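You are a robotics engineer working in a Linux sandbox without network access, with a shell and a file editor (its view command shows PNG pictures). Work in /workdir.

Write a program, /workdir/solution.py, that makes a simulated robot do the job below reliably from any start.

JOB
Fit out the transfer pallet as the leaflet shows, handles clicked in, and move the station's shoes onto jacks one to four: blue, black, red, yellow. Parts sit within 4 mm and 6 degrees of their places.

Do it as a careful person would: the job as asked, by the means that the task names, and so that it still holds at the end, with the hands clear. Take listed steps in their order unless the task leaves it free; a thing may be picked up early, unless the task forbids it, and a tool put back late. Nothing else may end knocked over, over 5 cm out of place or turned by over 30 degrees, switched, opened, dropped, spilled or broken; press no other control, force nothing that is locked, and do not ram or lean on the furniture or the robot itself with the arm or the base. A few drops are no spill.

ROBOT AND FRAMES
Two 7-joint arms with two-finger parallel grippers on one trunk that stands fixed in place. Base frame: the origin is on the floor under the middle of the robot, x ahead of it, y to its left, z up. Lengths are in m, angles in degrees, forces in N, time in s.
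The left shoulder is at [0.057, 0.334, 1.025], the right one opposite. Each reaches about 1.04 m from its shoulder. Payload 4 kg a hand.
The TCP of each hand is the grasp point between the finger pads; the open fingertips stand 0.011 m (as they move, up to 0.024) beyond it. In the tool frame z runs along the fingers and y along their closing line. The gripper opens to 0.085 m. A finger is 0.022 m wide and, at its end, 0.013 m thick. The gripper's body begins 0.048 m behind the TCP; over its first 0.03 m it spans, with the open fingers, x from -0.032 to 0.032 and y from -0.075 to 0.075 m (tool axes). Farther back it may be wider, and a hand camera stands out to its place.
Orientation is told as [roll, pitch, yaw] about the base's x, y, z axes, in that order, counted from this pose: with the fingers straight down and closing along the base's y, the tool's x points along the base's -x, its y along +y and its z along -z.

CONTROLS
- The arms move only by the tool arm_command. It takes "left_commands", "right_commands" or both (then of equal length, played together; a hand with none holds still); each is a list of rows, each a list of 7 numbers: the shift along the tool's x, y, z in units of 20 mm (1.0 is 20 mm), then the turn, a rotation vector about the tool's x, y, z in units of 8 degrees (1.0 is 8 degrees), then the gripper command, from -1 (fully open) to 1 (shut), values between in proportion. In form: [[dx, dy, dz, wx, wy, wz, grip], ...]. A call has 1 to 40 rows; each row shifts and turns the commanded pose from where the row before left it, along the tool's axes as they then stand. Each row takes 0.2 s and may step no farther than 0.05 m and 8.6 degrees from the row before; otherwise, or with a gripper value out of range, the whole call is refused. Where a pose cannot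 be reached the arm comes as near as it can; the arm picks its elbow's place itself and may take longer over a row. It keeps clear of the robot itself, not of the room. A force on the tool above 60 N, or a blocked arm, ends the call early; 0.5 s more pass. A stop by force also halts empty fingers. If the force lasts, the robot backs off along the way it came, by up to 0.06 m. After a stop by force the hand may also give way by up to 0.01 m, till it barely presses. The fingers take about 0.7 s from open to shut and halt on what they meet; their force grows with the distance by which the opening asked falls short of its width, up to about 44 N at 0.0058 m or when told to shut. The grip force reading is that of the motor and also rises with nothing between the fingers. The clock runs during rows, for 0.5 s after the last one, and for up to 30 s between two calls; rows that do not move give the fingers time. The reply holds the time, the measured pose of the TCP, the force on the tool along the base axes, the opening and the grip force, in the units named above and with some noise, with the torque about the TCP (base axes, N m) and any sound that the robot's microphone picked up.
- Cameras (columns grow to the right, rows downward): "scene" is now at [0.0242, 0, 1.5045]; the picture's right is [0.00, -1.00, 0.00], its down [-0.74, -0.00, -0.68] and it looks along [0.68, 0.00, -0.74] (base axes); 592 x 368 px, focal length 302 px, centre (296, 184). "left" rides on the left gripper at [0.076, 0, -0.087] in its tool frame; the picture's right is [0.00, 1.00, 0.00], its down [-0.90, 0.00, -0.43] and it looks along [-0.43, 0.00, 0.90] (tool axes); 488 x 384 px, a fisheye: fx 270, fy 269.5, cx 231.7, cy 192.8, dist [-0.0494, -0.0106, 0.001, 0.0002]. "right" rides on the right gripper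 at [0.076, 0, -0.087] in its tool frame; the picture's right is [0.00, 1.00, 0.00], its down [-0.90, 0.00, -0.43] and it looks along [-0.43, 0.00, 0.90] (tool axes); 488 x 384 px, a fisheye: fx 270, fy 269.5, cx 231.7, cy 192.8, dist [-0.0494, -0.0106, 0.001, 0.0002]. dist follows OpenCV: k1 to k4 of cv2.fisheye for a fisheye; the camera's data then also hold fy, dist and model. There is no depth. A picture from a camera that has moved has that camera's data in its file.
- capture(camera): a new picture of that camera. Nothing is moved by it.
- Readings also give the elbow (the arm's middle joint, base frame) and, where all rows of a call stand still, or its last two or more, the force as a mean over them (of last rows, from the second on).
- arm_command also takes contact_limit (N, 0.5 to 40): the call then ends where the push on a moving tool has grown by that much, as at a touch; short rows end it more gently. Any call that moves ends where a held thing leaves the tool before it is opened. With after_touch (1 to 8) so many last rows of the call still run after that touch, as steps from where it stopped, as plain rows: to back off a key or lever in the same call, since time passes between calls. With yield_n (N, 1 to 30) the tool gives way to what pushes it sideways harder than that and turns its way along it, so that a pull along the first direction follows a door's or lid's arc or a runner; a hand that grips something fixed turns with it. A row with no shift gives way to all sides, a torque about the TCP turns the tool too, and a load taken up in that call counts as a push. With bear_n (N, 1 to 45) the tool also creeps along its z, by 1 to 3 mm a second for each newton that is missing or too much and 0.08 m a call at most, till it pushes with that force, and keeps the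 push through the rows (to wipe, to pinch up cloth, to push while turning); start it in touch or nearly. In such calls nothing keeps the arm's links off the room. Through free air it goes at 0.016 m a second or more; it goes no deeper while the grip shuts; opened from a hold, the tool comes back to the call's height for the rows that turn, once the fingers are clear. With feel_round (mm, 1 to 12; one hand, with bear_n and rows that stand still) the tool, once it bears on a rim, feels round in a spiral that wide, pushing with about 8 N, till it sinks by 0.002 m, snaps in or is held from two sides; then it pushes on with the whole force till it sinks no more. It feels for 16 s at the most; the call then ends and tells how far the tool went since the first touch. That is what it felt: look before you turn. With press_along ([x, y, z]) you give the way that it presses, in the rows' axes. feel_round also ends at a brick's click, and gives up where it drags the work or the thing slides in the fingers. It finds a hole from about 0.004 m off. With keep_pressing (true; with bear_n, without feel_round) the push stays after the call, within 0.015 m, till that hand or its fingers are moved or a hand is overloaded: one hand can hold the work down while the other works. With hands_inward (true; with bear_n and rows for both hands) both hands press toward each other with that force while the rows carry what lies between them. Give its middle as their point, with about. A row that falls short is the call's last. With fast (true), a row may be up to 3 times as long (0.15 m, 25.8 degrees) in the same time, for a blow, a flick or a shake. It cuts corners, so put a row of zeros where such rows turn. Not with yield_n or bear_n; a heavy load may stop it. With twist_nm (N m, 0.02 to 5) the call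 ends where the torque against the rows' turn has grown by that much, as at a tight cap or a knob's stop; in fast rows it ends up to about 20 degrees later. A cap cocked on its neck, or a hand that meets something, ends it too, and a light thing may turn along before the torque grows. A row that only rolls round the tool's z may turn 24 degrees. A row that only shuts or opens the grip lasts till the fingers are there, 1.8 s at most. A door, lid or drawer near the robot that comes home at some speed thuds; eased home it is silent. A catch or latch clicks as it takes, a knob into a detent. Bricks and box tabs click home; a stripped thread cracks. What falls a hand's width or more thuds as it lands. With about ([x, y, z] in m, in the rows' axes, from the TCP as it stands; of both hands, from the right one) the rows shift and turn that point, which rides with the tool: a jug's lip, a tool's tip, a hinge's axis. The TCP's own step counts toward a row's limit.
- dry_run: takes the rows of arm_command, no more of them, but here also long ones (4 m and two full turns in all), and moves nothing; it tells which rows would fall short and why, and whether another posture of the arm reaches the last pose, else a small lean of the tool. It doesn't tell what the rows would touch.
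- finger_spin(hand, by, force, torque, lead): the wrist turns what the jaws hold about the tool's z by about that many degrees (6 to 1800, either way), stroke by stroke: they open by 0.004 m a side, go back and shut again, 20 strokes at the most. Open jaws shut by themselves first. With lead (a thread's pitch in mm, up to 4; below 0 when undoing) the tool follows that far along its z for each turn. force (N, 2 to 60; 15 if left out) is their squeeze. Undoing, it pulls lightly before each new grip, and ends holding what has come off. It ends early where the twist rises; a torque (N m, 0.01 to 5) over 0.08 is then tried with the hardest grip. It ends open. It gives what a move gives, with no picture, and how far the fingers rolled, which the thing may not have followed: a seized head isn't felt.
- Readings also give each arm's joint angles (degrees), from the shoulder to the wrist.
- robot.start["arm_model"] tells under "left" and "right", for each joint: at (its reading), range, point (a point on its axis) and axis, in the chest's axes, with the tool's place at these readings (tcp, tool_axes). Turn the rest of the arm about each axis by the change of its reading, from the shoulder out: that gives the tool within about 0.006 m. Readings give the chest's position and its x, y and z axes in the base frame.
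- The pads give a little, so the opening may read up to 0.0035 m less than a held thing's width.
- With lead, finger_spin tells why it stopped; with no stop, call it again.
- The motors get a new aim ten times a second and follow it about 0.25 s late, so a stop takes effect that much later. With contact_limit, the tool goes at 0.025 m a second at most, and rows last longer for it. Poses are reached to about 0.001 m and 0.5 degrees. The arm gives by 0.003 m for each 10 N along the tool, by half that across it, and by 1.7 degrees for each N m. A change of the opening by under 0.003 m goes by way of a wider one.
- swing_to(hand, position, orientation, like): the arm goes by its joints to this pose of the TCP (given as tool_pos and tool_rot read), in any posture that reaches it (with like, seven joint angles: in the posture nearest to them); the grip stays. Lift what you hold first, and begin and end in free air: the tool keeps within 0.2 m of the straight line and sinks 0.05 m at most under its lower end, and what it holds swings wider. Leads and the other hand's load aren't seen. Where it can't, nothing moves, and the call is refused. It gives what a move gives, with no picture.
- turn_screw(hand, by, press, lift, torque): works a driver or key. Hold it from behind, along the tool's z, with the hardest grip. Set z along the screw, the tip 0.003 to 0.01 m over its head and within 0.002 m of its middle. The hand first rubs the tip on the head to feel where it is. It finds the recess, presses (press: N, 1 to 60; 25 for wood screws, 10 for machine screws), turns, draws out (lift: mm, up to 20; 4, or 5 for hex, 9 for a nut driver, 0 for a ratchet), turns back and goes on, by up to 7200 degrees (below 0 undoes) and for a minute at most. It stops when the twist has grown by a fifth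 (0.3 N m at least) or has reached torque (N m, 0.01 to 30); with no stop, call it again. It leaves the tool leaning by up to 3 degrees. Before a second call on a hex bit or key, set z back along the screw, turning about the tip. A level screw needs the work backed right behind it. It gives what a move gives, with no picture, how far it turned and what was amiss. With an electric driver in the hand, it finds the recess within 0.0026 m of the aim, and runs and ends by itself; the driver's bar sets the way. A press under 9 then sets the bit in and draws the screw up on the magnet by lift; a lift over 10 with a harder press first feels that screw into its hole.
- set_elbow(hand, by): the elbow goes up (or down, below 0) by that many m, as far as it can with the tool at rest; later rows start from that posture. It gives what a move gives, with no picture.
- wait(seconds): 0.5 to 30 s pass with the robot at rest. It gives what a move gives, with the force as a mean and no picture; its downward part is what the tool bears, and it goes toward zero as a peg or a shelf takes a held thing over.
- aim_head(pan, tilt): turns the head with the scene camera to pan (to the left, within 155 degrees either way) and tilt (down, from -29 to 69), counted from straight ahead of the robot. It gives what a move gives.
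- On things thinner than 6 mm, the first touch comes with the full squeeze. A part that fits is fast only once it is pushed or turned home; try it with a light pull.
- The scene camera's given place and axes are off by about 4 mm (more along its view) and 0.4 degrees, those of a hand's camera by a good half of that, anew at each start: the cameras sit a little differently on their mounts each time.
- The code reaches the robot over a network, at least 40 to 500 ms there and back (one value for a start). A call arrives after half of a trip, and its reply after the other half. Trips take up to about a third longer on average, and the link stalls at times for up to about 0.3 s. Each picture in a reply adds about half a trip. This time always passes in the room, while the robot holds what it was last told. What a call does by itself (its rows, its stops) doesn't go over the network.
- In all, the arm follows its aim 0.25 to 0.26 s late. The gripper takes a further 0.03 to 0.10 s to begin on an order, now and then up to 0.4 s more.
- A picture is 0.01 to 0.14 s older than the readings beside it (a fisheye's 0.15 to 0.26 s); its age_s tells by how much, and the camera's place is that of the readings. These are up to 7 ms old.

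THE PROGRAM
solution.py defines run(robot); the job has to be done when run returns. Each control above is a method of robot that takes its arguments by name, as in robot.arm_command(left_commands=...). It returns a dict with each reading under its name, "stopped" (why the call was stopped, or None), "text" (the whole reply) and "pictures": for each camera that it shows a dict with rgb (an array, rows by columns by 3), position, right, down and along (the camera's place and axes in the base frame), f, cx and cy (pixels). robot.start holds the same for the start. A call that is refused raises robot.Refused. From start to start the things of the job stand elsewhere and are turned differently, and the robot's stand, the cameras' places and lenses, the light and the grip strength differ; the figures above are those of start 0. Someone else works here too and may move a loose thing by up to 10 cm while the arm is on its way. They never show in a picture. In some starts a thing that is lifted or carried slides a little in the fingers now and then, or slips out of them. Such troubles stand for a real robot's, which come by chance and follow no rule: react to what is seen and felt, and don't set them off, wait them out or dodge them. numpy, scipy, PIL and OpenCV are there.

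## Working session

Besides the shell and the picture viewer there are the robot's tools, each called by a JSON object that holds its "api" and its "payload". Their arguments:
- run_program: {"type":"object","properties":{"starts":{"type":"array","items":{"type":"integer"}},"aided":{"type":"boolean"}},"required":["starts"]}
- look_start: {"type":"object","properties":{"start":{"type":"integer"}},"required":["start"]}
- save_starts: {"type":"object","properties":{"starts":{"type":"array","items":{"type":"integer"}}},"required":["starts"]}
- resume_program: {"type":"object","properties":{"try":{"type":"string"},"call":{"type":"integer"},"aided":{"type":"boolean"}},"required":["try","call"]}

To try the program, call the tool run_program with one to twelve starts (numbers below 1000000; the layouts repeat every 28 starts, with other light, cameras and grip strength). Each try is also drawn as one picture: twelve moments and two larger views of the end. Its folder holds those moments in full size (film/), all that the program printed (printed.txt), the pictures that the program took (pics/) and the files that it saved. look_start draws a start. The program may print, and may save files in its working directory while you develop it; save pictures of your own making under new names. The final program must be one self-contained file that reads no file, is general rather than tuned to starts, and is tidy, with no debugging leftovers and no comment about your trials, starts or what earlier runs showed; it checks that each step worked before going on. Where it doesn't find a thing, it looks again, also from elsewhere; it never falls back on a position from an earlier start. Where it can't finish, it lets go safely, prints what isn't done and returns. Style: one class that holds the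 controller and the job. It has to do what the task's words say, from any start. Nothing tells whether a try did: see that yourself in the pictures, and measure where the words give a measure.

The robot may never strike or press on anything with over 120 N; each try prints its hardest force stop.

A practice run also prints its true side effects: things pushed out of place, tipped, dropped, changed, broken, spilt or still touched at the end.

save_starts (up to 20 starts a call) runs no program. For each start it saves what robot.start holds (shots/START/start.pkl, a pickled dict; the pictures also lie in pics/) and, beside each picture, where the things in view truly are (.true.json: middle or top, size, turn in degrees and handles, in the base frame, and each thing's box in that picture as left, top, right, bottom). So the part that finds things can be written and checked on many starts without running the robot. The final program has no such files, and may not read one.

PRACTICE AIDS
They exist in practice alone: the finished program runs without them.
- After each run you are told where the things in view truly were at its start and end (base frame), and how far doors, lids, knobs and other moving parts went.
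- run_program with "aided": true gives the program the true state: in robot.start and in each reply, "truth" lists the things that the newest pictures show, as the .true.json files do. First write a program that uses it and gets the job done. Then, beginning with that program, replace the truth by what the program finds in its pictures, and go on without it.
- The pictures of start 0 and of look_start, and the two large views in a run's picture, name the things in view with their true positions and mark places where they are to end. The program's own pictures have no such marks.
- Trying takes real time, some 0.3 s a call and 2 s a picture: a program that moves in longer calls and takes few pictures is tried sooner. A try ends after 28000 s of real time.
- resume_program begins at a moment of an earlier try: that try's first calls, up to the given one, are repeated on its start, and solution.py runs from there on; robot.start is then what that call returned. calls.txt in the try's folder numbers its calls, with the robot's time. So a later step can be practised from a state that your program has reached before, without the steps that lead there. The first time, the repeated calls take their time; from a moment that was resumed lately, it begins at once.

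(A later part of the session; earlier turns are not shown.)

```bash
cd /workdir; cat src/40_arm.py src/45_grips.py src/50_job.py
```

```text
# ---------------------------------------------------------------- the arms

HANDS = ('left', 'right')
OTHER = {'left': 'right', 'right': 'left'}
SIDE = {'left': 1, 'right': -1}
UPPER_ARM, FOREARM, WRIST, REACH = 0.4208, 0.3143, 0.310, 0.718


def shoulder(hand):
    return np.array([0.059, 0.334 * SIDE[hand], 1.025])


def angle_about(axis, a, b):
    return np.degrees(np.arctan2((np.cross(a, b) * axis).sum(axis=-1), (a * b).sum(axis=-1)))


def posture(hand, tools):
    """With the elbow up: the wrist's distance from the shoulder, and its roll, bend and twist in degrees."""
    pointer = tools[..., :3, 2]
    out = tools[..., :3, 3] - WRIST * pointer - shoulder(hand)
    distance = np.linalg.norm(out, axis=-1, keepdims=True)
    side = unit(np.cross(UP, out))
    along = (distance ** 2 + UPPER_ARM ** 2 - FOREARM ** 2) / (2 * distance)
    elbow = along * unit(out) + np.sqrt(np.maximum(UPPER_ARM ** 2 - along ** 2, 0)) * np.cross(unit(out), side)
    forearm = unit(out - elbow)
    hinge = unit(np.cross(forearm, pointer))
    return (distance[..., 0], angle_about(forearm, side, hinge), angle_about(hinge, forearm, pointer),
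            angle_about(pointer, hinge, -tools[..., :3, 1]))


def strain(hand, tools):
    """How awkward tool poses are for an arm; infinite where it cannot take them."""
    distance, roll, bend, twist = posture(hand, tools)
    cost = (ramp(distance, 0.66, REACH) ** 2 + ramp(distance, 0.45, 0.3) + ramp(bend, 90, 110) + ramp(bend, 30, 10)
            + ramp(np.abs(roll), 60, 120) + (twist / 160) ** 2)
    able = (distance < REACH) & (distance > 0.3) & (bend < 110) & (bend > 10) & (np.abs(roll) < 120) & (np.abs(twist) < 160)
    return np.where(able, cost, np.inf)


def within_reach(hand, tool):
    """The pose, drawn level toward the shoulder if it lies too far out."""
    out = tool[:3, 3] - WRIST * tool[:3, 2] - shoulder(hand)
    excess = np.linalg.norm(out[:2]) - np.sqrt(max((REACH + 0.004) ** 2 - out[2] ** 2, 0))
    return shifted(tool, -max(excess, 0) * unit(out * (1, 1, 0)))


def sweep(start, goal, extra=0.0, stride=0.035):
    """Poses a row apart along a straight line; the tool's z takes its shortest arc, extra adds whole turns about it."""
    axis = unit(np.cross(start[:3, 2], goal[:3, 2]))
    swing = axis * np.arccos(np.clip(start[:3, 2] @ goal[:3, 2], -1, 1))
    twist = angle_about(goal[:3, 2], spin(swing) @ start[:3, 0], goal[:3, 0]) + extra
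    count = 1 + int(max(apart(start, goal)[0] / stride, np.hypot(np.degrees(np.linalg.norm(swing)), twist) / min(7.5, 800 * stride)))
    shares = np.arange(1, count + 1) / count
    return pose(start[:3, 3] + shares[:, None] * (goal - start)[:3, 3],
                spin(shares[:, None] * swing) @ start[:3, :3] @ turn('z', shares * twist))


def through(*stops):
    """Poses a row apart from the first stop, which is left out, through all others."""
    return np.concatenate([sweep(start, goal) for start, goal in zip(stops, stops[1:])])


def course(hand, start, goal, twist):
    """The way between two tool poses that suits the arm best, given the wrist's twist now: straight, or by an easy pose."""
    def trouble(path):
        distance, roll, bend, twists = posture(hand, path)
        twists = np.unwrap(np.r_[twist, twists], period=360)[1:]
        return len(path) + 10 * (ramp(distance, 0.34, 0.28) + ramp(bend, 105, 120) + ramp(bend, 15, 0) + ramp(np.abs(roll), 115, 150)
                                 + 10 * ramp(np.abs(twists), 163, 200)).sum()

    paths = [sweep(start, goal, extra) for extra in (0, -360, 360)]
    middle = (start[:3, 3] + goal[:3, 3]) / 2
    for tilt, share in product((15, 40), (0.2, 0.5, 0.8)):
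        easy = pose(middle, pointing(tilt, bearing(hand, middle), share * twist + (1 - share) * posture(hand, goal)[3]))
        paths.append(np.r_[sweep(start, easy), sweep(easy, goal)])
    return min(paths, key=trouble)


def bearing(hand, point):
    return np.degrees(np.arctan2(point[1] - shoulder(hand)[1], point[0] - shoulder(hand)[0]))


def home(hand):
    """Out to the side, clear of the other arm and of the head's view."""
    return pose((0.42, 0.58 * SIDE[hand], 1.08), pointing(30, 30 * SIDE[hand]))


def looking_at(point, rotation, distance):
    """The tool pose that has the point a little above the middle of its camera's picture, clear of the fingers."""
    return pose(point, rotation) @ inverse(pose(carry(CAMERA, (0, -0.08 * distance, distance))))


def vantages(hand, point, floor, count, seed):
    """Easy tool poses above a floor that look at a point from sides as different as may be."""
    chance = np.random.default_rng(seed)
    rotations = pointing(chance.uniform(5, 55, 400), bearing(hand, point) + chance.uniform(-80, 80, 400), chance.uniform(-100, 100, 400))
    tools = looking_at(point, rotations, 0.24)
    lowest = carry(tools, hand_shape(85).skin)[..., 2].min(axis=1)
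    tools = shifted(tools, (tools @ CAMERA)[:, :3, 2] * (np.maximum(floor - lowest, 0) / (tools @ CAMERA)[:, 2, 2])[:, None])
    effort = strain(hand, tools) + 8 * np.linalg.norm(tools[:, :3, 3] - point, axis=1)
    tools = tools[np.argsort(effort)[:min(120, np.isfinite(effort).sum())]]
    chosen = tools[thinned(np.c_[2 * (tools @ CAMERA)[:, :3, 2], tools[:, :3, 1]], count)] if len(tools) else tools
    return chosen[np.argsort(posture(hand, chosen)[3])]

# ---------------------------------------------------------------- grips

# Where a part may be pinched: a point (mm), the axis along which the fingers close, and a cost for that place.
SITES = {
    'handle': [((0, 0, 53.5), 'y', 0), ((-22, 0, 53.5), 'y', 1), ((22, 0, 53.5), 'y', 1),
               ((-18, 0, 53.5), 'z', 0.3), ((18, 0, 53.5), 'z', 0.3), ((-40, 0, 20), 'x', 1.5), ((40, 0, 20), 'x', 1.5)],
    'post': [((0, 0, 47), 'y', 0), ((0, 0, 44.5), 'x', 0.6), ((0, 0, 18), 'y', 0.3), ((0, 0, 18), 'x', 0.4)],
    'rest': [((0, 0, 84), 'x', 0), ((0, 0, 92), 'y', 0.2), ((0, 0, 62), 'x', 0.2), ((0, 0, 62), 'y', 0.2),
             ((0, 0, 25), 'x', 0.4), ((0, 0, 25), 'y', 0.4)],
    'shoe': [((-8, 0, 66), 'y', 0), ((-32, 0, 64), 'y', 0.4), ((-92, 0, 73), 'y', 1.0), ((-14, 0, 14), 'y', 1.0),
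             ((-94, 2, 68), 'z', 0.5), ((-112, 4, 68), 'z', 0.9)]}
DEPTHS = ((18, 0), (10, 0.1), (3, 0.5), (-3, 1.0))      # fingertips beyond the site (mm), and the cost of so shallow a grip
SLACKS = ((0.026, 0), (0.016, 0.2), (0.010, 0.6))       # opening beyond the part's width, and the cost of so little
APPROACH = 0.07
FIELD_CORNER, FIELD_CELL, FIELD_SIZE = np.array([-0.076, 0.0, -0.40], np.float32), 0.002, (104, 56, 230)


@lru_cache(maxsize=None)
def hand_field(opening):
    """Distances (mm) from the space that the hand sweeps on its way in, over a grid on one side of the tool frame."""
    grid = FIELD_CORNER + np.moveaxis(np.indices(FIELD_SIZE, np.float32), 0, -1) * np.float32(FIELD_CELL)
    field = np.full(FIELD_SIZE, 25, np.float32)
    for frame, half in zip(*hand_blocks(opening)):
        extent = np.abs(frame[:3, :3]) @ half + 0.025
        low, high = (((frame[:3, 3] + side * extent - FIELD_CORNER) / FIELD_CELL).astype(int).clip(0) for side in (-1, 1))
        near = tuple(map(slice, low, high + 1))
        outside = np.maximum(np.abs(carry(inverse(frame), grid[near])) - half, 0)
        field[near] = np.minimum(field[near], np.linalg.norm(outside, axis=-1) / MM)
    cells = 2 * round(APPROACH / FIELD_CELL / 2)
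    field = minimum_filter1d(field, cells + 1, axis=2, mode='nearest', origin=-cells // 2)
    field[:, :, 0] = 25
    return field.round().astype(np.uint8)


def whole(opening):
    """An opening in mm, rounded to one of a few steps."""
    return np.minimum(4 * np.round(np.asarray(opening) / MM / 4), WIDEST / MM).astype(int)


def room(tools, openings, points):
    """For each tool pose and opening, the least distance (m) between the points and the hand on its way in."""
    gaps = np.zeros(len(tools))
    for k, (frame, opening) in enumerate(zip(inverse(tools).astype(np.float32), whole(openings))):
        local = carry(frame, points)
        local[:, 1] = np.abs(local[:, 1])
        cells = ((local - FIELD_CORNER) / np.float32(FIELD_CELL) + 0.5).astype(np.int32)
        gaps[k] = hand_field(opening).take(np.ravel_multi_index(cells.T, FIELD_SIZE, mode='clip')).min(initial=25) * MM
    return gaps


def pinched(points):
    """Width and middle of what lies between the pads, given its skin in the tool frame, and the share of a pad it covers."""
    between = points[(np.abs(points[:, 0]) < 0.011) & (points[:, 2] < 0) & (points[:, 2] > -0.036) & (np.abs(points[:, 1]) < 0.042), 1]
    if len(between) < 6:
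        return 0.0, 0.0, 0
    touching = min((between > between.max() - 0.002).sum(), (between < between.min() + 0.002).sum())
    return np.ptp(between), (between.max() + between.min()) / 2, touching


@lru_cache(maxsize=None)
def grips_of(kind):
    """All ways to hold a part: the tool's pose in the part's frame, the width held, and a cost."""
    shape = shape_of('leather' if kind == 'shoe' else kind)
    closing = {'x': turn('z', 90), 'y': np.eye(3), 'z': turn('x', 90)}
    skews = (0, -14, 14) if kind == 'shoe' else (0,)
    frames, widths, costs = [], [], []
    for (point, axis, cost), angle, skew, (depth, shallow) in product(SITES[kind], range(0, 360, 15), skews, DEPTHS):
        tips = pose(np.multiply(point, MM), closing[axis] @ turn('YX', angle, skew)) @ pose((0, 0, depth * MM))
        width, middle, touching = pinched(carry(inverse(tips), shape.skin))
        tool = tips @ pose((0, middle, -fingertip(width)))
        if touching * shape.grain ** 2 > 30 and width < 0.072 and room(tool[None], [width + 0.012], shape.skin)[0] >= 0.003:
            frames += [tool, tool @ pose(rotation=turn('z', 180))]
            widths += [width] * 2
            costs += [cost + shallow + abs(skew) / 12 + 0.8 * ramp(touching * shape.grain ** 2, 200, 30)] * 2
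    return SimpleNamespace(frames=np.array(frames), widths=np.array(widths), costs=np.array(costs), margin=0.004)


def rate(grips, frame, obstacles, bench, wanted=True):
    """What it costs each hand to grip or release a part that rests at a pose, and the best opening for each grip."""
    tools = frame @ grips.frames
    costs = np.array([strain(hand, tools) for hand in HANDS]) + 0.25 * (np.degrees(np.arccos(-tools[:, 2, 2].clip(-1, 1))) / 45) ** 2
    usable = np.flatnonzero((np.isfinite(costs) & wanted).any(axis=0))
    lowest = np.array([carry(tools[k], hand_shape(whole(grips.widths[k]).item()).skin)[:, 2].min() for k in usable]) - bench
    usable, lowest = usable[lowest > grips.margin - 0.003], lowest[lowest > grips.margin - 0.003]
    obstacles = obstacles[np.linalg.norm(obstacles - frame[:3, 3], axis=1) < 0.32]
    crowding, openings = np.full(len(tools), np.inf), np.zeros(len(tools))
    for slack, price in SLACKS:
        todo = crowding[usable] > price + 0.1
        opening = whole(grips.widths[usable[todo]] + slack) * MM
        gaps = room(tools[usable[todo]], opening, obstacles)
        cost = np.where(gaps >= grips.margin, price + 3 * ramp(gaps, 0.014, 0.002) ** 2 + 0.5 * ramp(lowest[todo], 0.005, 0), np.inf)
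        better = cost < crowding[usable[todo]]
        crowding[usable[todo][better]], openings[usable[todo][better]] = cost[better], opening[better]
    return costs + crowding, openings


def alike(frames, frame, distance=0.012, degrees=20):
    return ((np.linalg.norm(frames[..., :3, 3] - frame[:3, 3], axis=-1) < distance)
            & ((frames[..., :3, :3] * frame[:3, :3]).sum(axis=(-1, -2)) > 1 + 2 * np.cos(np.radians(degrees))))


def varied(grips, costs, count=70):
    """Indices of the cheapest grips, leaving out those much like a cheaper one."""
    left, chosen = np.argsort(costs)[:np.isfinite(costs).sum()], []
    while len(left) and len(chosen) < count:
        chosen.append(left[0])
        left = left[~alike(grips.frames[left], grips.frames[left[0]])]
    return np.array(chosen, int)


def meeting(giver, shape, point, given, given_costs, taken, taken_costs):
    """The cheapest way to pass a part from hand to hand at a point: its cost, both grips' indices and the part's pose."""
    spots = pose(point, ATTITUDES) @ pose(-shape.middle)

    def effort(hand, frames):
        tools = spots @ frames[:, None]
        own_side = -SIDE[hand] * tools[..., 1, 2]
        return np.where(own_side > 0.15, strain(hand, tools) + 2 * ramp(own_side, 0.6, 0.15) + 4 * ramp(tools[..., 2, 2], -0.3, 0.5), np.inf)

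    def gaps(moving, some, standing, one):
        skin = carry(standing.frames[one], hand_shape(whole(standing.widths[one]).item()).skin)
        return room(moving.frames[some], moving.widths[some] + SLACKS[0][0], skin)

    gives, takes = varied(given, given_costs), varied(taken, taken_costs)
    best = (np.inf, 0, 0, None)
    if len(gives) and len(takes):
        gap = np.minimum([gaps(taken, takes, given, g) for g in gives], np.transpose([gaps(given, gives, taken, t) for t in takes]))
        pairs = np.where(gap > 0.005 + given.margin, 3 * ramp(gap, 0.025, 0.008), np.inf) + given_costs[gives, None] + taken_costs[takes]
        taking = effort(OTHER[giver], taken.frames[takes])
        for g, costs, giving in zip(gives, pairs, effort(giver, given.frames[gives])):
            totals = costs[:, None] + 0.5 * (giving + taking)
            t, spot = np.unravel_index(totals.argmin(), totals.shape)
            best = min(best, (totals[t, spot], g, takes[t], spots[spot]), key=lambda option: option[0])
    return best

# ---------------------------------------------------------------- the job

PLACES = [(name, pose(np.multiply(point, MM))) for name, point in (
    *(('handle', (0, y, -SOCKET_DEPTH)) for y in (HANDLE_Y, -HANDLE_Y)),
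    *(('post', (POST_X, y, -SOCKET_DEPTH)) for y in BAYS),
    *(('rest', (REST_X, y, -SOCKET_DEPTH)) for y in BAYS),
    *((colour, (POST_X, y, PLATE_TOP - SOCKET_DEPTH)) for colour, y in zip(SHOE_ORDER, BAYS)))]
JACKS = [pose(np.multiply((POST_X, y, PLATE_TOP - STATION_SINK), MM)) for y in BAYS]
FIXTURES = {'station': ('slate', STATION_HEIGHT, -0.1, 0.1), 'rack': ('slate', RACK_HEIGHT, -0.26, -0.1),
            'leaflet': ('paper', 0, 0.1, 0.34)}     # telltale paint, height of the origin, range of x from the pallet's
HALF_TURN = pose(rotation=turn('z', 180))
PECKS = [np.zeros(3)] + [radius * MM * turn('z', angle)[:, 0] for radius, step in ((2.0, 60), (4.0, 40)) for angle in range(0, 360, step)]
DETOUR, HAND_OVER, LAST_RESORT = 3.0, 3.5, 40.0
MOST_MOVES, MOST_SEARCHES = 10, 4


def kind_of(name):
    return 'shoe' if name in SHOE_ORDER else name


def seats(name, frame):
    """The poses in which a part fills a place."""
    return [frame] if name in SHOE_ORDER else [frame, frame @ HALF_TURN]


def sits(part, frame, distance=0.004, degrees=6):
    """Whether a part's middle and axes are those of a place."""
    middle = pose(part.shape.middle)
    return part.frame is not None and alike(np.array(seats(part.name, frame)) @ middle, part.frame @ middle, distance, degrees).any()


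def cheapest(plans):
    return min(plans, key=lambda plan: plan.cost, default=SimpleNamespace(cost=np.inf))


class Job:
    """The controller and the job. A step that goes wrong raises RuntimeError; the next step starts from what is then known."""

    def __init__(self, robot):
        self.robot, self.reply = robot, robot.start
        self.aim = {hand: self.measured(hand) for hand in HANDS}
        self.opening = dict.fromkeys(HANDS, WIDEST)
        self.gains = {camera: np.ones(3, np.float32) for camera in (*HANDS, 'scene')}
        self.mounts = {camera: pose() for camera in self.gains}
        self.fixtures, self.bench, self.inland = {}, BENCH_HEIGHT, None
        self.parts = [SimpleNamespace(name=name, kind=kind_of(name), shape=shape_of(name), frame=None, last=None, hunch=None, hand=None,
                                      grip=None, hold=None, seeming=None, width=0.0, clicked=False, errand=None, moves=0, searches=0, shunned=[]) for name, _ in PLACES]
        self.pictures = 0

    def run(self):
        checked = False
        for _ in range(200):
            try:
                if self.inland is None:
                    self.survey()
                elif self.step():
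                    checked = False
                elif checked:
                    break
                else:
                    self.check()
                    checked = True
            except (RuntimeError, self.robot.Refused) as setback:
                print('Setback:', setback)
                if self.inland is None and self.pictures > 40:
                    break
        self.finish()

    def step(self):
        """Does the next thing that there is to do; False if there is none."""
        held = [part for part in self.parts if part.hand]
        lost = [part for part in self.parts if part.frame is None and part.searches < MOST_SEARCHES]
        if held:
            self.deliver(held[0])
        elif lost:
            self.search(lost[0])
        elif pairs := self.next_pairs():
            self.fetch(*self.choose(pairs))
        else:
            return False
        return True

    def finish(self):
        for hand in HANDS:
            try:
                self.travel(hand, home(hand))
            except (RuntimeError, self.robot.Refused) as setback:
                print('Setback:', setback)
        undone = [f'{name} at {frame[1, 3] / MM:.0f} mm from the middle' for name, frame in PLACES
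                  if self.inland is None or not self.filler(name, frame)]
        print('Not done: ' + '; '.join(undone) if undone else 'The pallet is fitted out.')

    # ------------------------------------------------------------ what goes where

    def on_pallet(self, frame):
        return self.fixtures['pallet'].frame @ frame

    def filler(self, name, place):
        """The part that fills a place on the pallet."""
        return next((part for part in self.parts if part.name == name and not part.hand and sits(part, self.on_pallet(place))
                     and (part.clicked or name != 'handle')), None)

    def loose_parts(self):
        done = [id(self.filler(name, place)) for name, place in PLACES]
        return [part for part in self.parts if part.frame is not None and id(part) not in done]

    def next_pairs(self):
        """Parts and places of the leaflet's first step that is not done, paired from left to right."""
        for name in dict.fromkeys(name for name, _ in PLACES):
            places = [place for own, place in PLACES if own == name and not self.filler(own, place)]
            parts = [part for part in self.loose_parts() if part.name == name and (part.moves < MOST_MOVES or part.hand)]
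            if name in SHOE_ORDER:
                places = [place for place in places if all(self.filler(own, under) for own, under in PLACES
                                                           if own in ('post', 'rest') and under[1, 3] == place[1, 3])]
            if parts and places:
                return list(zip(sorted(parts, key=lambda part: -(part.last if part.hand else part.frame)[1, 3]), places))
        return []

    def goals(self, part, place):
        depth = (18 if part.kind == 'shoe' else SOCKET_DEPTH) * MM
        return [SimpleNamespace(frame=self.on_pallet(seat), local=seat, base='pallet', depth=depth) for seat in seats(part.name, place)]

    def in_the_way(self, part, place):
        """Loose parts that lie where this one is to go."""
        column = cKDTree(np.concatenate([carry(shifted(self.on_pallet(place), UP * up), part.shape.skin) for up in (0, 0.02, 0.04)]))
        return [other for other in self.loose_parts() if other is not part and column.query(carry(other.frame, other.shape.skin))[0].min() < 0.004]

    def choose(self, pairs):
        """The part to fetch next and its plan: one of this step or, if none can go, one that keeps them from going."""
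        plans = []
        for part, place in pairs:
            plans.append(cheapest([] if self.in_the_way(part, place) else [self.plan(part, self.goals(part, place))]))
            plans[-1].part, plans[-1].place = part, place
            if plans[-1].cost < DETOUR:
                break
        best = cheapest(plans)
        if best.cost > 4 * DETOUR:
            part, place = best.part, best.place
            spots = np.array([part.frame[:3, 3], self.on_pallet(place)[:3, 3]])
            near = [other for other in self.loose_parts() if other is not part and np.linalg.norm(other.frame[:3, 3] - spots, axis=1).min() < 0.16]
            blocking = self.in_the_way(part, place) or (
                other for other in near if self.plan(part, self.goals(part, place), other).cost < min(best.cost - 2 * DETOUR, LAST_RESORT))
            for other in blocking:
                aside = self.plan(other, [], clear_of=spots)
                if np.isfinite(aside.cost) and other.moves < MOST_MOVES:
                    other.errand = ([], spots)
                    return other, aside
        best.part.errand = (self.goals(best.part, best.place), None)
        return best.part, best

    # ------------------------------------------------------------ planning

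    def things(self, *without):
        return [thing for thing in (*self.fixtures.values(), *self.parts)
                if thing.frame is not None and not any(thing is other for other in without)]

    def obstacles(self, *without):
        points = np.concatenate([carry(thing.frame, thing.shape.skin) for thing in self.things(*without)])
        return points[points[:, 2] > self.bench + MM].astype(np.float32)

    def plan(self, part, goals, ignored=None, clear_of=None):
        """The cheapest first leg of a part's way to a goal: there at once, to a place to take it up anew, or to the other hand."""
        obstacles, catalog = self.obstacles(part, ignored), grips_of(part.kind)
        prices = catalog.costs + np.array([sum(4.0 * alike(catalog.frames, grip) for own, grip in [(None, pose()), *part.shunned] if own != OTHER[hand])
                                           for hand in HANDS])
        if part.hand:
            actual = inverse(part.hold)
            grips = SimpleNamespace(frames=(part.grip if alike(actual, part.grip, 0.004, 4) else actual)[None], widths=np.array([part.width]), margin=0.001)
            costs, openings = np.where(np.array(HANDS) == part.hand, 0, np.inf)[:, None], [0.0]
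        else:
            grips = catalog
            costs, openings = rate(catalog, part.frame, obstacles, self.bench)
            costs += prices

        def grip(chosen, k, opening):
            return SimpleNamespace(frame=chosen.frames[k], width=chosen.widths[k], opening=opening)

        def carried(target, afterwards):
            there, releases = rate(grips, target.frame, obstacles, self.bench, np.isfinite(costs))
            side, k = np.unravel_index((costs + there).argmin(), costs.shape)
            return SimpleNamespace(cost=(costs + there)[side, k] + afterwards, hand=HANDS[side], grip=grip(grips, k, openings[k]),
                                   target=target, release=releases[k], taking=None)

        best = cheapest([carried(goal, 0) for goal in goals])
        if best.cost < DETOUR + 1:
            return best
        finishing = prices + np.min([rate(catalog, goal.frame, obstacles, self.bench)[0] for goal in goals], axis=0) if goals else 0 * prices
        onward = finishing if goals else finishing + np.inf
        for park in self.parks(part, obstacles, clear_of):
            there = rate(catalog, park.frame, obstacles, self.bench)[0]
            afterwards = DETOUR + park.price + min((there + finishing).min(), LAST_RESORT)
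            best, onward = cheapest([best, carried(park, afterwards)]), np.minimum(onward, prices + there + afterwards)
        point = np.r_[self.fixtures['pallet'].frame[0, 3] - 0.11, 0, self.bench + 0.16]
        for side, hand in enumerate(HANDS):
            if costs[side].min() + HAND_OVER + onward[1 - side].min() < best.cost:
                cost, k, taken, spot = meeting(hand, part.shape, point, grips, costs[side], catalog, onward[1 - side])
                best = cheapest([best, SimpleNamespace(cost=cost + HAND_OVER, hand=hand, grip=grip(grips, k, openings[k]), target=spot,
                                                       taking=grip(catalog, taken, catalog.widths[taken] + SLACKS[0][0]))])
        return best

    def parks(self, part, obstacles, clear_of):
        """Where a part can wait: a shoe on a free jack of the station, any part on a free spot of the bench, or where it was."""
        tree = cKDTree(obstacles)
        parks = [SimpleNamespace(frame=part.last, base=None, depth=0.018, price=LAST_RESORT)] if part.hand else []
        if part.kind == 'shoe':
            station = self.fixtures['station'].frame
            parks += [SimpleNamespace(frame=station @ jack, local=jack, base='station', depth=0.018, price=0) for jack in JACKS
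                      if not any(sits(other, station @ jack, 0.05, 180) for other in self.parts if not other.hand)]
        resting = part.last if part.hand else part.frame
        stance = np.eye(3) if part.kind in ('post', 'rest') else resting[:3, :3]
        if part.kind == 'handle' and stance[2, 2] > 0.9 or part.kind == 'shoe' and stance[2, 2] > 0.95:
            return parks
        spots = PLAN[::2, ::4][self.inland[::2, ::4] > 0.04] + UP * self.bench
        prices = 2 * ramp(self.inland[plan_cells(spots)], 0.13, 0.04) + 2 * ramp(tree.query(spots + UP * 0.09, distance_upper_bound=0.1)[0], 0.1, 0.03)
        if clear_of is not None:
            prices += 20 * ramp(np.linalg.norm(spots[:, None] - clear_of, axis=2).min(axis=1), 0.2, 0.1)
        ranks = prices + 4 * np.abs(spots[:, 1]) + 8 * ramp(spots[:, 0], 0.65, 1.0)
        outline, chosen = part.shape.probes - part.shape.middle, []
        for k in np.argsort(ranks)[:1500]:
            if len(chosen) < 4 and all(np.linalg.norm(spots[k] - spot) > 0.06 for spot in chosen):
                turns = turn('z', np.arange(0, 180, 45) * (2 if part.kind == 'shoe' else 1)) @ stance
                frames = pose(spots[k] - UP * ((part.shape.vertices - part.shape.middle) @ stance[2]).min(), turns)
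                free = tree.query(carry(frames, outline), distance_upper_bound=0.02)[0].min(axis=1) > 0.012
                price = prices[k] + (0 if part.kind in ('post', 'rest') else 2 * DETOUR)
                parks += [SimpleNamespace(frame=frame @ pose(-part.shape.middle), base=None, depth=0.0, price=price) for frame in frames[free]]
                chosen += [spots[k]] * bool(free.any())
        return parks
```

```bash
cd /workdir; cat src/55_job.py
```

```text
    # ------------------------------------------------------------ moving

    def measured(self, hand):
        return pose(self.reply[hand + '_tool_pos'], turn('xyz', *self.reply[hand + '_tool_rot']) @ np.diag([-1.0, 1.0, -1.0]))

    def width(self, hand):
        return self.reply[hand + '_gripper_width']

    def force(self, hand):
        return np.array(self.reply[hand + '_wrist_force'])

    def load(self, hand):
        return next((part for part in self.parts if part.hand == hand), None)

    def set_aim(self, hand, tool):
        self.aim[hand] = tool
        if part := self.load(hand):
            part.frame = tool @ part.hold

    def take(self, reply):
        """Keeps a reply; a snap or a pop in it comes from the handle that is nearest to a hand."""
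        self.reply = reply
        snap, pop = reply['text'].rfind('snap'), reply['text'].rfind('pop')
        handles = [part for part in self.parts if part.kind == 'handle' and part.frame is not None]
        if snap != pop and handles:
            min(handles, key=lambda part: min(apart(part.frame, tool)[0] for tool in self.aim.values())).clicked = snap > pop

    def pause(self):
        self.take(self.robot.wait(seconds=0.5))

    def send(self, hand, poses, **limits):
        """Takes a hand through poses that lie a row apart; False if it was stopped on the way."""
        for first in range(0, len(poses), 40):
            chunk = poses[first:first + 40]
            steps = inverse(np.r_[self.aim[hand][None], chunk[:-1]]) @ chunk
            rows = np.c_[steps[:, :3, 3] / 0.02, np.degrees(spin_of(steps[:, :3, :3])) / 8,
                         np.full(len(chunk), 1 - 2 * self.opening[hand] / WIDEST)]
            self.take(self.robot.arm_command(**{hand + '_commands': rows.tolist()}, **limits))
            astray = self.reply['stopped'] or 'out of reach' in self.reply['text']
            self.set_aim(hand, self.measured(hand) if astray else chunk[-1])
            self.feel_load(hand)
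            if astray:
                return False
        return True

    def feel_load(self, hand):
        part = self.load(hand)
        if part and self.width(hand) < 0.35 * part.width:
            self.lose(part)
            raise RuntimeError(f'the {part.name} has left the {hand} hand')

    def glide(self, hand, goal, stride=0.02, **limits):
        return self.send(hand, sweep(self.aim[hand], goal, stride=stride), **limits)

    def settle(self, hand, goal):
        """Takes a hand to a nearby pose and makes up for what the joints' friction leaves over."""
        for _ in range(4):
            self.glide(hand, goal, stride=0.008)
            self.set_aim(hand, self.measured(hand))
            if np.linalg.norm((goal - self.aim[hand])[:2, 3]) < 0.0006:
                break

    def set_opening(self, hand, opening):
        if opening != self.opening[hand]:
            self.opening[hand] = opening
            self.send(hand, np.array([self.aim[hand]] * 2))

    def relief(self, hand):
        """How high a hand and its load have to pass over each cell of the plan."""
        heights = np.zeros(PLAN.shape[:2], np.float32)
        if self.inland is not None:
            other = OTHER[hand]
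            points = np.r_[self.obstacles(self.load(hand)), carry(self.aim[other], hand_shape(85).skin)]
            blind = not self.load(hand) or any(part.frame is None for part in self.parts)
            heights[self.inland > -0.03] = self.bench + (0.11 if blind else 0.005)
            np.maximum.at(heights, plan_cells(points), points[:, 2])
        return cv2.dilate(heights, cv2.getStructuringElement(cv2.MORPH_ELLIPSE, (9, 9))) + 0.022

    def body(self, hand):
        """Points on a hand and on what it holds, in the tool frame."""
        part, skin = self.load(hand), hand_shape(round(self.width(hand) / MM)).skin
        return np.r_[skin, carry(part.hold, part.shape.probes)] if part else skin

    def travel(self, hand, goal):
        """Up, over all that stands between, and down to a pose."""
        for _ in range(3):
            if alike(self.aim[hand], goal, 0.004, 2):
                return
            twist = SIDE[hand] * self.reply[hand + '_joint angles'][6]
            path = np.r_[self.aim[hand][None], course(hand, self.aim[hand], goal, twist)]
            points = carry(path, self.body(hand))
            needed = path[:, 2, 3] + (self.relief(hand)[plan_cells(points)] - points[..., 2]).max(axis=1).clip(0)
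            needed = maximum_filter(needed, 3, mode='nearest')
            path[:, 2, 3] = np.minimum(np.maximum.accumulate(needed), np.maximum.accumulate(needed[::-1])[::-1])
            self.send(hand, through(self.aim[hand], *(within_reach(hand, tool) for tool in path), goal))
        if not alike(self.aim[hand], goal, 0.008, 4):
            raise RuntimeError(f'the {hand} hand did not get where it was sent')

    def call_on(self, hand):
        """Gets the other arm out of this one's way."""
        self.travel(OTHER[hand], home(OTHER[hand]))

    def back_off(self, hand, distance=APPROACH):
        self.glide(hand, backed(self.aim[hand], distance), stride=0.01)

    def relax(self, hand, idle):
        """Gives way to what pushes a hand sideways."""
        for _ in range(2):
            self.pause()
            push = (self.force(hand) - idle) * (1, 1, 0)
            if np.linalg.norm(push) < 2.5:
                break
            self.glide(hand, shifted(self.aim[hand], np.clip(0.25 * MM * push, -0.003, 0.003)))

    # ------------------------------------------------------------ seeing

    def look(self, camera):
        self.pause()
        picture = self.robot.capture(camera=camera)['pictures'][camera]
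        self.pictures += 1
        view = develop(picture, self.gains[camera])
        self.gains[camera], view.camera = view.gain, camera
        frame = pose(picture['position'], Rotation.from_matrix(np.c_[picture['right'], picture['down'], picture['along']]).as_matrix())
        if camera in HANDS:
            tool = frame @ inverse(CAMERA)
            self.set_aim(camera, pose((tool + self.measured(camera))[:3, 3] / 2, tool[:3, :3]))
            self.feel_load(camera)
            frame = self.aim[camera] @ CAMERA
        view.frame, view.hands = frame @ self.mounts[camera], []
        for hand, tool in self.aim.items():
            elbow = np.array(self.reply[hand + '_elbow'])
            view.hands += [(hand_shape(round(self.width(hand) / MM)), tool), limb(shoulder(hand), elbow), limb(elbow, backed(tool, WRIST)[:3, 3])]
        return expect(view, self.things())

    def render(self, views, *without):
        return [expect(view, self.things(*without)) for view in views]

    def look_from(self, hand, tools):
        self.call_on(hand)
        views = []
        for tool in tools:
            self.travel(hand, tool)
            self.set_opening(hand, WIDEST)
            views.append(self.look(hand))
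        return views

    def look_round(self, hand, point, count=3):
        return self.look_from(hand, vantages(hand, point, self.bench + 0.15, count, self.pictures))

    def tour(self):
        """Pictures of all that the arms can reach, from the head and from both hands; each tour takes them a little differently."""
        for hand in HANDS:
            self.travel(hand, home(hand))
        views = [self.look('scene')]
        for hand, sideways in (('left', (0.47, 0.15)), ('right', (-0.5, -0.15))):
            points = [(0.59, sideways[0], 0), (0.78, 0.85 * sideways[0], 0), (0.78, 0.7 * sideways[1], 0), (0.59, sideways[1], 0)]
            points = points + UP * (self.bench + 0.02) + np.random.default_rng(self.pictures).uniform(-0.03, 0.03, (4, 3)) * (0.5, 1, 0)
            views += self.look_from(hand, [looking_at(point, pointing(tilt), 0.33) for point, tilt in zip(points, (20, 32, 32, 20))])
        return views

    def survey(self):
        """Finds the pallet, calibrates the cameras on it, then finds all else."""
        views = self.tour()
        pallet = find_fixture(views, shape_of('pallet'), 'yellow', self.bench + PALLET_HEIGHT * MM, 0.55, 0.95)
        if pallet.quality < 0.35:
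            raise RuntimeError('the pallet is not in the pictures')
        for hand in HANDS[::-1]:
            views += self.look_round(hand, carry(pallet.frame, (0, 0.07 * SIDE[hand] + 0.07, 0)), 4)
        frame, errors = calibrate(views, shape_of('pallet'), pallet.frame)
        for camera, error in errors.items():
            self.mounts[camera] = self.mounts[camera] @ error
        for view in views:
            view.frame = view.frame @ errors[view.camera]
        self.settle_in(views, frame)

    def settle_in(self, views, frame):
        self.fixtures = {'pallet': SimpleNamespace(shape=shape_of('pallet'), frame=frame)}
        x, self.bench = frame[0, 3], frame[2, 3] - PALLET_HEIGHT * MM
        self.inland = bench_map(views, self.bench)
        for kinds in (['shoe'], TELLTALES):
            for name, (telltale, height, nearest, farthest) in FIXTURES.items():
                wide = self.render(views[:9], self.fixtures.get(name))
                found = find_fixture(wide, shape_of(name), telltale, self.bench + height * MM, x + nearest, x + farthest)
                self.fixtures[name] = SimpleNamespace(shape=shape_of(name), frame=found.frame)
            self.locate(views, kinds)
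        self.refit(views, 'station', leeway(5, 5, 1, 0.01, 0.01, 2))

    def refit(self, views, name, errors):
        """Fits a fixture anew; what stands in it goes with it. False if it does not show where it was."""
        fixture = self.fixtures[name]
        seen = judged(views, fixture.shape, *fit(self.render(views, fixture), fixture.shape, fixture.frame, errors, reaches=(6, 4, 3, 2, 2)))
        if seen.match > STILL:
            for part in [self.filler(*place) for place in PLACES if name == 'pallet']:
                if part:
                    part.frame = seen.frame @ inverse(fixture.frame) @ part.frame
            fixture.frame = seen.frame
        return seen.match > STILL or seen.covered < 0.15

    def lose(self, part):
        if part.hand:
            part.last = shifted(part.frame, UP * (self.bench - part.frame[2, 3]))
        elif part.frame is not None:
            part.last = part.frame
        part.frame, part.hand, part.hunch = None, None, part.last

    def review(self, views, *without):
        """Checks the resting parts that show well; those that are not where they were count as lost."""
        self.render(views)
        for part in self.things(*self.fixtures.values(), *without):
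            close = [view for view in views if np.linalg.norm(view.frame[:3, 3] - part.frame[:3, 3]) < 0.42]
            if close and not part.hand and resemblance(close, part.shape, part.frame)[1] > 0.4:
                seen = judged(close, part.shape, *fit(self.render(close, part), part.shape, part.frame, leeway(2, 2, 2, 1, 1, 2), reaches=(4, 3, 2)))
                if seen.match < STILL:
                    self.lose(part)
                self.render(close)

    def locate(self, views, kinds=TELLTALES):
        """Finds lost parts in the views: first where they would be expected, then wherever their colours show."""
        inside = self.inland[::2, ::2] > -0.01
        spots = PLAN[::2, ::2][inside.any(axis=1)][:, inside.any(axis=0)]
        grid = (spots[:, :, None] + UP * (self.bench + np.arange(0.006, 0.15, 0.012))[:, None]).astype(np.float32)
        for kind in kinds:
            shape, tried = shape_of('leather' if kind == 'shoe' else kind), []
            hints = [part.last for part in self.lost(kind) if part.last is not None]
            hints += [self.fixtures['station'].frame @ jack for jack in JACKS if kind == 'shoe']
            for number in range(5):
                names = [part.name for part in self.lost(kind)]
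                if not names:
                    break
                self.render(views)
                paints = [paint for paint in TELLTALES[kind] if number and (paint not in SHOE_ORDER or paint in names)]
                seeds = [(paint, seed) for paint in paints for seed in clusters(views, [paint], grid, shape.radius / 0.06, len(names) + 2 * number - 2)]
                for paint, seed in seeds:
                    if all(paint != old or np.linalg.norm(seed - spot) > 0.02 for old, spot in tried) and (close := nearest_views(views, seed)):
                        tried.append((paint, seed))
                        hints.append(find_near(close, shape, seed, paint, self.bench).frame)
                finds = [refine(close, shape, frame) for frame in hints if (close := nearest_views(views, carry(frame, shape.middle)))]
                hints = [found.frame for found in sorted(finds, key=merit_of, reverse=True) if found.quality > 0.6 * SURE]
                hints = [frame for frame in hints if self.plausible(shape, frame) and not self.adopt(views, kind, shape, frame, SURE + 0.1 * (number < 2))]
            for part, frame in zip(self.lost(kind), hints):
                part.hunch = frame

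    def lost(self, kind):
        return [part for part in self.parts if part.kind == kind and part.frame is None]

    def plausible(self, shape, frame):
        """Whether a thing could rest at a pose: on the bench or on something else, and not inside it."""
        points = carry(frame, shape.skin)
        gaps = cKDTree(self.obstacles()).query(points, distance_upper_bound=0.01)[0]
        lowest = points[:, 2].min() - self.bench
        return (self.inland[plan_cells(carry(frame, shape.middle))] > -0.015 and lowest > -0.006
                and min(lowest, gaps.min()) < 0.006 and (gaps < 0.004).mean() < 0.4)

    def adopt(self, views, kind, shape, frame, bar):
        """Gives a find of some quality to the lost part that it looks like."""
        lost = self.lost(kind)
        close = self.render(nearest_views(views, carry(frame, shape.middle))) if lost else []
        if not close:
            return False
        found = refine(close, shape, frame, reaches=(3, 2))
        if kind == 'shoe':
            colour = max(SHOE_ORDER, key=lambda name: resemblance(close, shape_of(name), frame, [name])[0] - 0.15 * (name == 'black'))
            lost = [part for part in lost if part.name == colour]
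        if not lost or found.quality < bar or found.covered < 0.9:
            return False
        part = min(lost, key=lambda part: np.inf if part.last is None else apart(part.last, frame)[0])
        part.clicked = part.clicked and apart(part.last, frame)[0] < 0.004
        part.frame, part.searches = self.grounded(found.frame), 0
        return True

    def grounded(self, frame):
        """The pose, at the exact height of the bench, a socket or a jack if it stands upright about that high."""
        floors = np.array([0, RACK_HEIGHT - SOCKET_DEPTH, PALLET_HEIGHT - SOCKET_DEPTH, STATION_HEIGHT + PLATE_TOP - STATION_SINK,
                           PALLET_HEIGHT + PLATE_TOP - SOCKET_DEPTH]) * MM
        on_rack = (np.abs(carry(inverse(self.fixtures['rack'].frame), frame[:3, 3])[:2]) < (0.025, 0.39)).all()
        drops = frame[2, 3] - self.bench - (floors[1:2] if on_rack else np.delete(floors, 1))
        drop = drops[np.abs(drops).argmin()]
        return shifted(frame, -UP * drop) if frame[2, 2] > 0.9999 and abs(drop) < 0.004 else frame

    def search(self, part):
        """Looks for a part where it was last or where something like it has shown and, if that has failed, everywhere."""
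        part.searches += 1
        if part.hunch is None or part.searches % 2 == 0:
            views = self.tour()
        else:
            point = carry(part.hunch, part.shape.middle)
            views = self.look_round('left' if point[1] > 0.03 else 'right', point, 4) + [self.look('scene')]
        self.review(views)
        self.locate(views)

    def check(self):
        """A last look at the pallet from several sides."""
        views = self.look_round('right', self.on_pallet(pose((0, 0, 0.04)))[:3, 3], 4)
        self.refit(views, 'pallet', leeway(2, 2, 1, 0.01, 0.01, 0.5))
        self.review(views)

    # ------------------------------------------------------------ handling

    def fetch(self, part, plan):
        part.moves += 1
        if not np.isfinite(plan.cost):
            self.lose(part)
            raise RuntimeError(f'no grip gets the {part.name} on its way')
        hand = plan.hand
        self.call_on(hand)
        self.travel(hand, backed(part.frame @ plan.grip.frame, APPROACH))
        self.close_on(hand, part, plan.grip)
        part.last = part.frame
        self.attach(hand, part, plan.grip)
        self.glide(hand, within_reach(hand, shifted(self.aim[hand], UP * 0.03)), stride=0.005)
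        part.clicked = False
        self.sight_load(part)

    def close_on(self, hand, part, grip):
        """From the start of the way in: looks, goes in, looks again and shuts the fingers on a part."""
        try:
            self.set_opening(hand, grip.opening)
            for arrived in (False, True):
                view = self.look(hand)
                if not arrived and not part.hand:
                    known = len(self.things())
                    self.review([view], part)
                    if len(self.things()) < known:
                        raise RuntimeError(f'something near the {part.name} has moved')
                seen = track(self.render([view], part), part.shape, part.frame, self.doubt(part))
                if seen.covered > 0.1 and seen.match < STILL and not part.hand:
                    self.lose(part)
                if part.frame is None or seen.covered > 0.1 and seen.match < STILL:
                    raise RuntimeError(f'the {part.name} is not where it was')
                middle, before, part.frame = pose(part.shape.middle), part.frame, seen.frame
                if not alike(before @ middle, part.frame @ middle, 0.008, 10):
                    raise RuntimeError(f'the {part.name} has shifted')
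                tool = part.frame @ grip.frame
                if not arrived:
                    self.glide(hand, backed(tool, APPROACH))
                if not self.glide(hand, tool, stride=0.005, contact_limit=6) and not alike(self.aim[hand], tool, 0.004, 4):
                    part.shunned.append((hand, grip.frame))
                    raise RuntimeError(f'the {hand} hand met something on its way to the {part.name}')
            self.set_opening(hand, 0.0)
            if not max(0.004, grip.width - 0.010) < self.width(hand) < grip.width + 0.007:
                part.shunned.append((hand, grip.frame))
                self.set_opening(hand, grip.opening)
                raise RuntimeError(f'the {hand} hand did not shut on the {part.name}')
        except RuntimeError:
            self.back_off(hand)
            raise

    def doubt(self, part):
        """How far a part may be from where it is thought to be: hardly up or tilted if it stands upright."""
        upright = part.frame[2, 2] > 0.9999 and not part.hand
        return leeway(2.5, 2.5, 0.4, 0.2, 0.2, 3) if upright else leeway(2.5, 2.5, 2, 2, 2, 3)

    def attach(self, hand, part, grip):
        """Measures a part in the shut fingers before it is moved, and notes how it seems to lie there so that a slide will show."""
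        views = self.render([self.look(hand)], part)
        seen = track(views, part.shape, part.frame, self.doubt(part))
        part.frame = seen.frame if seen.match > STILL else part.frame
        part.hand, part.grip, part.hold, part.width = hand, grip.frame, inverse(self.aim[hand]) @ part.frame, self.width(hand) + 0.001
        part.seeming = inverse(self.aim[hand]) @ self.in_fingers(views, part).frame

    def in_fingers(self, views, part):
        play = leeway(4, 1.5, 4, 3, 7, 3) if part.kind == 'shoe' else leeway(3, 0.5, 3, 0.5, 4, 0.7)
        return track(views, part.shape, self.aim[part.hand] @ part.hold, play, self.aim[part.hand])

    def sight_load(self, part):
        """Takes a picture of a held part and follows any slide in the fingers; returns the picture."""
        view, = self.render([self.look(part.hand)], part)
        tool, seen = self.aim[part.hand], self.in_fingers([view], part)
        if seen.match > STILL and edge_shift(view, part.shape, tool @ part.seeming, seen.frame) > 1.8:
            part.frame = seen.frame @ inverse(part.seeming) @ part.hold
            part.hold = inverse(tool) @ part.frame
            part.seeming = inverse(tool) @ self.in_fingers([view], part).frame
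        return view

    def deliver(self, part):
        goals, clear_of = part.errand
        part.moves += 0.5
        plan = self.plan(part, goals if part.moves < MOST_MOVES else [], clear_of=clear_of)
        if not np.isfinite(plan.cost) or part.moves > MOST_MOVES + 1:
            self.abandon(part)
        elif plan.taking:
            self.hand_over(part, plan)
        else:
            self.set_down(part, plan)

    def hand_over(self, part, plan):
        giver, taker = part.hand, OTHER[part.hand]
        self.call_on(giver)
        tools = {giver: plan.target @ inverse(part.hold), taker: plan.target @ plan.taking.frame}
        points = np.concatenate([carry(tools[giver], self.body(giver)), carry(tools[taker], self.body(taker))])
        rise = max(0, (self.relief(giver)[plan_cells(points)] - points[:, 2]).max())
        self.travel(giver, within_reach(giver, shifted(tools[giver], UP * rise)))
        self.sight_load(part)
        try:
            self.travel(taker, backed(part.frame @ plan.taking.frame, 2 * APPROACH))
            self.glide(taker, backed(part.frame @ plan.taking.frame, APPROACH), contact_limit=8)
            self.close_on(taker, part, plan.taking)
        except RuntimeError:
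            part.shunned.append((taker, plan.taking.frame))
            raise
        release = part.width + SLACKS[0][0]
        self.attach(taker, part, plan.taking)
        self.set_opening(giver, min(release, WIDEST))
        self.back_off(giver, 2 * APPROACH)
        self.call_on(taker)
        self.sight_load(part)

    def set_down(self, part, plan):
        """Brings a part over its place, lowers it till it sits, and lets go."""
        hand, target = part.hand, plan.target
        hover = UP * (target.depth + 0.015)
        self.call_on(hand)
        self.travel(hand, shifted(target.frame, hover) @ inverse(part.hold))
        for pecks in (PECKS[:1], PECKS[:7], PECKS):
            seat = self.line_up(part, target, hover)
            idle = self.force(hand)
            if any(self.lower(part, shifted(seat, peck), target.depth) for peck in pecks) and self.press_home(part, seat, target, idle):
                break
            self.glide(hand, shifted(self.aim[hand], UP * (hover[2] - self.height_over(part, seat))), stride=0.005)
        else:
            part.shunned.append((hand, inverse(part.hold)))
            part.errand = ([], None)
            raise RuntimeError(f'the {part.name} does not go into its place')
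        part.hand, part.frame = None, seat
        self.set_opening(hand, plan.release)
        self.back_off(hand)
        self.review([self.look(hand)])

    def line_up(self, part, target, hover):
        """Measures part and place in one picture taken from over the place; returns the part's pose when it sits."""
        hand, seat = part.hand, target.frame
        for _ in range(3):
            before = part.hold
            view = self.sight_load(part)
            if not alike(before, part.hold, 0.012, 10):
                raise RuntimeError(f'the {part.name} has slid in the fingers')
            if target.base:
                self.refit([view], target.base, leeway(1.5, 1.5, 0.5, 0.01, 0.01, 0.2))
                seat = self.fixtures[target.base].frame @ target.local
            goal = shifted(seat, hover) @ inverse(part.hold)
            if alike(self.aim[hand], goal, 0.008, 3):
                break
            self.glide(hand, goal, stride=0.006)
        return seat

    def height_over(self, part, seat):
        return (self.measured(part.hand) @ part.hold)[2, 3] - seat[2, 3]

    def lower(self, part, seat, depth):
        """Lowers a part till it touches; True if it has got past the rim."""
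        hand, tool = part.hand, seat @ inverse(part.hold)
        start = shifted(tool, UP * (depth + 0.004))
        if self.height_over(part, seat) < depth + 0.002:
            self.glide(hand, shifted(self.aim[hand], UP * (depth + 0.007 - self.height_over(part, seat))), stride=0.005)
        self.settle(hand, start)
        self.glide(hand, shifted(self.aim[hand], -UP * (depth + 0.014)), stride=0.0015, contact_limit=4 if depth else 2.5)
        return self.height_over(part, seat) < max(depth - 0.005, 0.005)

    def press_home(self, part, seat, target, idle):
        """Presses a part that has entered its place down till it sits, a handle till it snaps in."""
        hand, snapping = part.hand, part.kind == 'handle' and target.base

        def home():
            return part.clicked if snapping else self.height_over(part, seat) < 0.002

        for limit in (9, 14, 22) if snapping else (7, 12) if target.depth else ():
            if not home():
                self.relax(hand, idle)
                self.glide(hand, shifted(self.aim[hand], -UP * (self.height_over(part, seat) + limit * MM)), stride=0.0015, contact_limit=limit)
        if not home():
            self.sight_load(part)
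        return part.clicked if snapping else self.height_over(part, seat) < 0.005

    def abandon(self, part):
        """Lowers a part that has nowhere to go onto the bench and lets go."""
        hand = part.hand
        self.travel(hand, within_reach(hand, shifted(part.last, UP * 0.03) @ inverse(part.hold)))
        self.glide(hand, shifted(self.aim[hand], -UP * 0.05), stride=0.004, contact_limit=3)
        self.lose(part)
        self.set_opening(hand, min(part.width + SLACKS[0][0], WIDEST))
        self.back_off(hand)


def run(robot):
    Job(robot).run()
```

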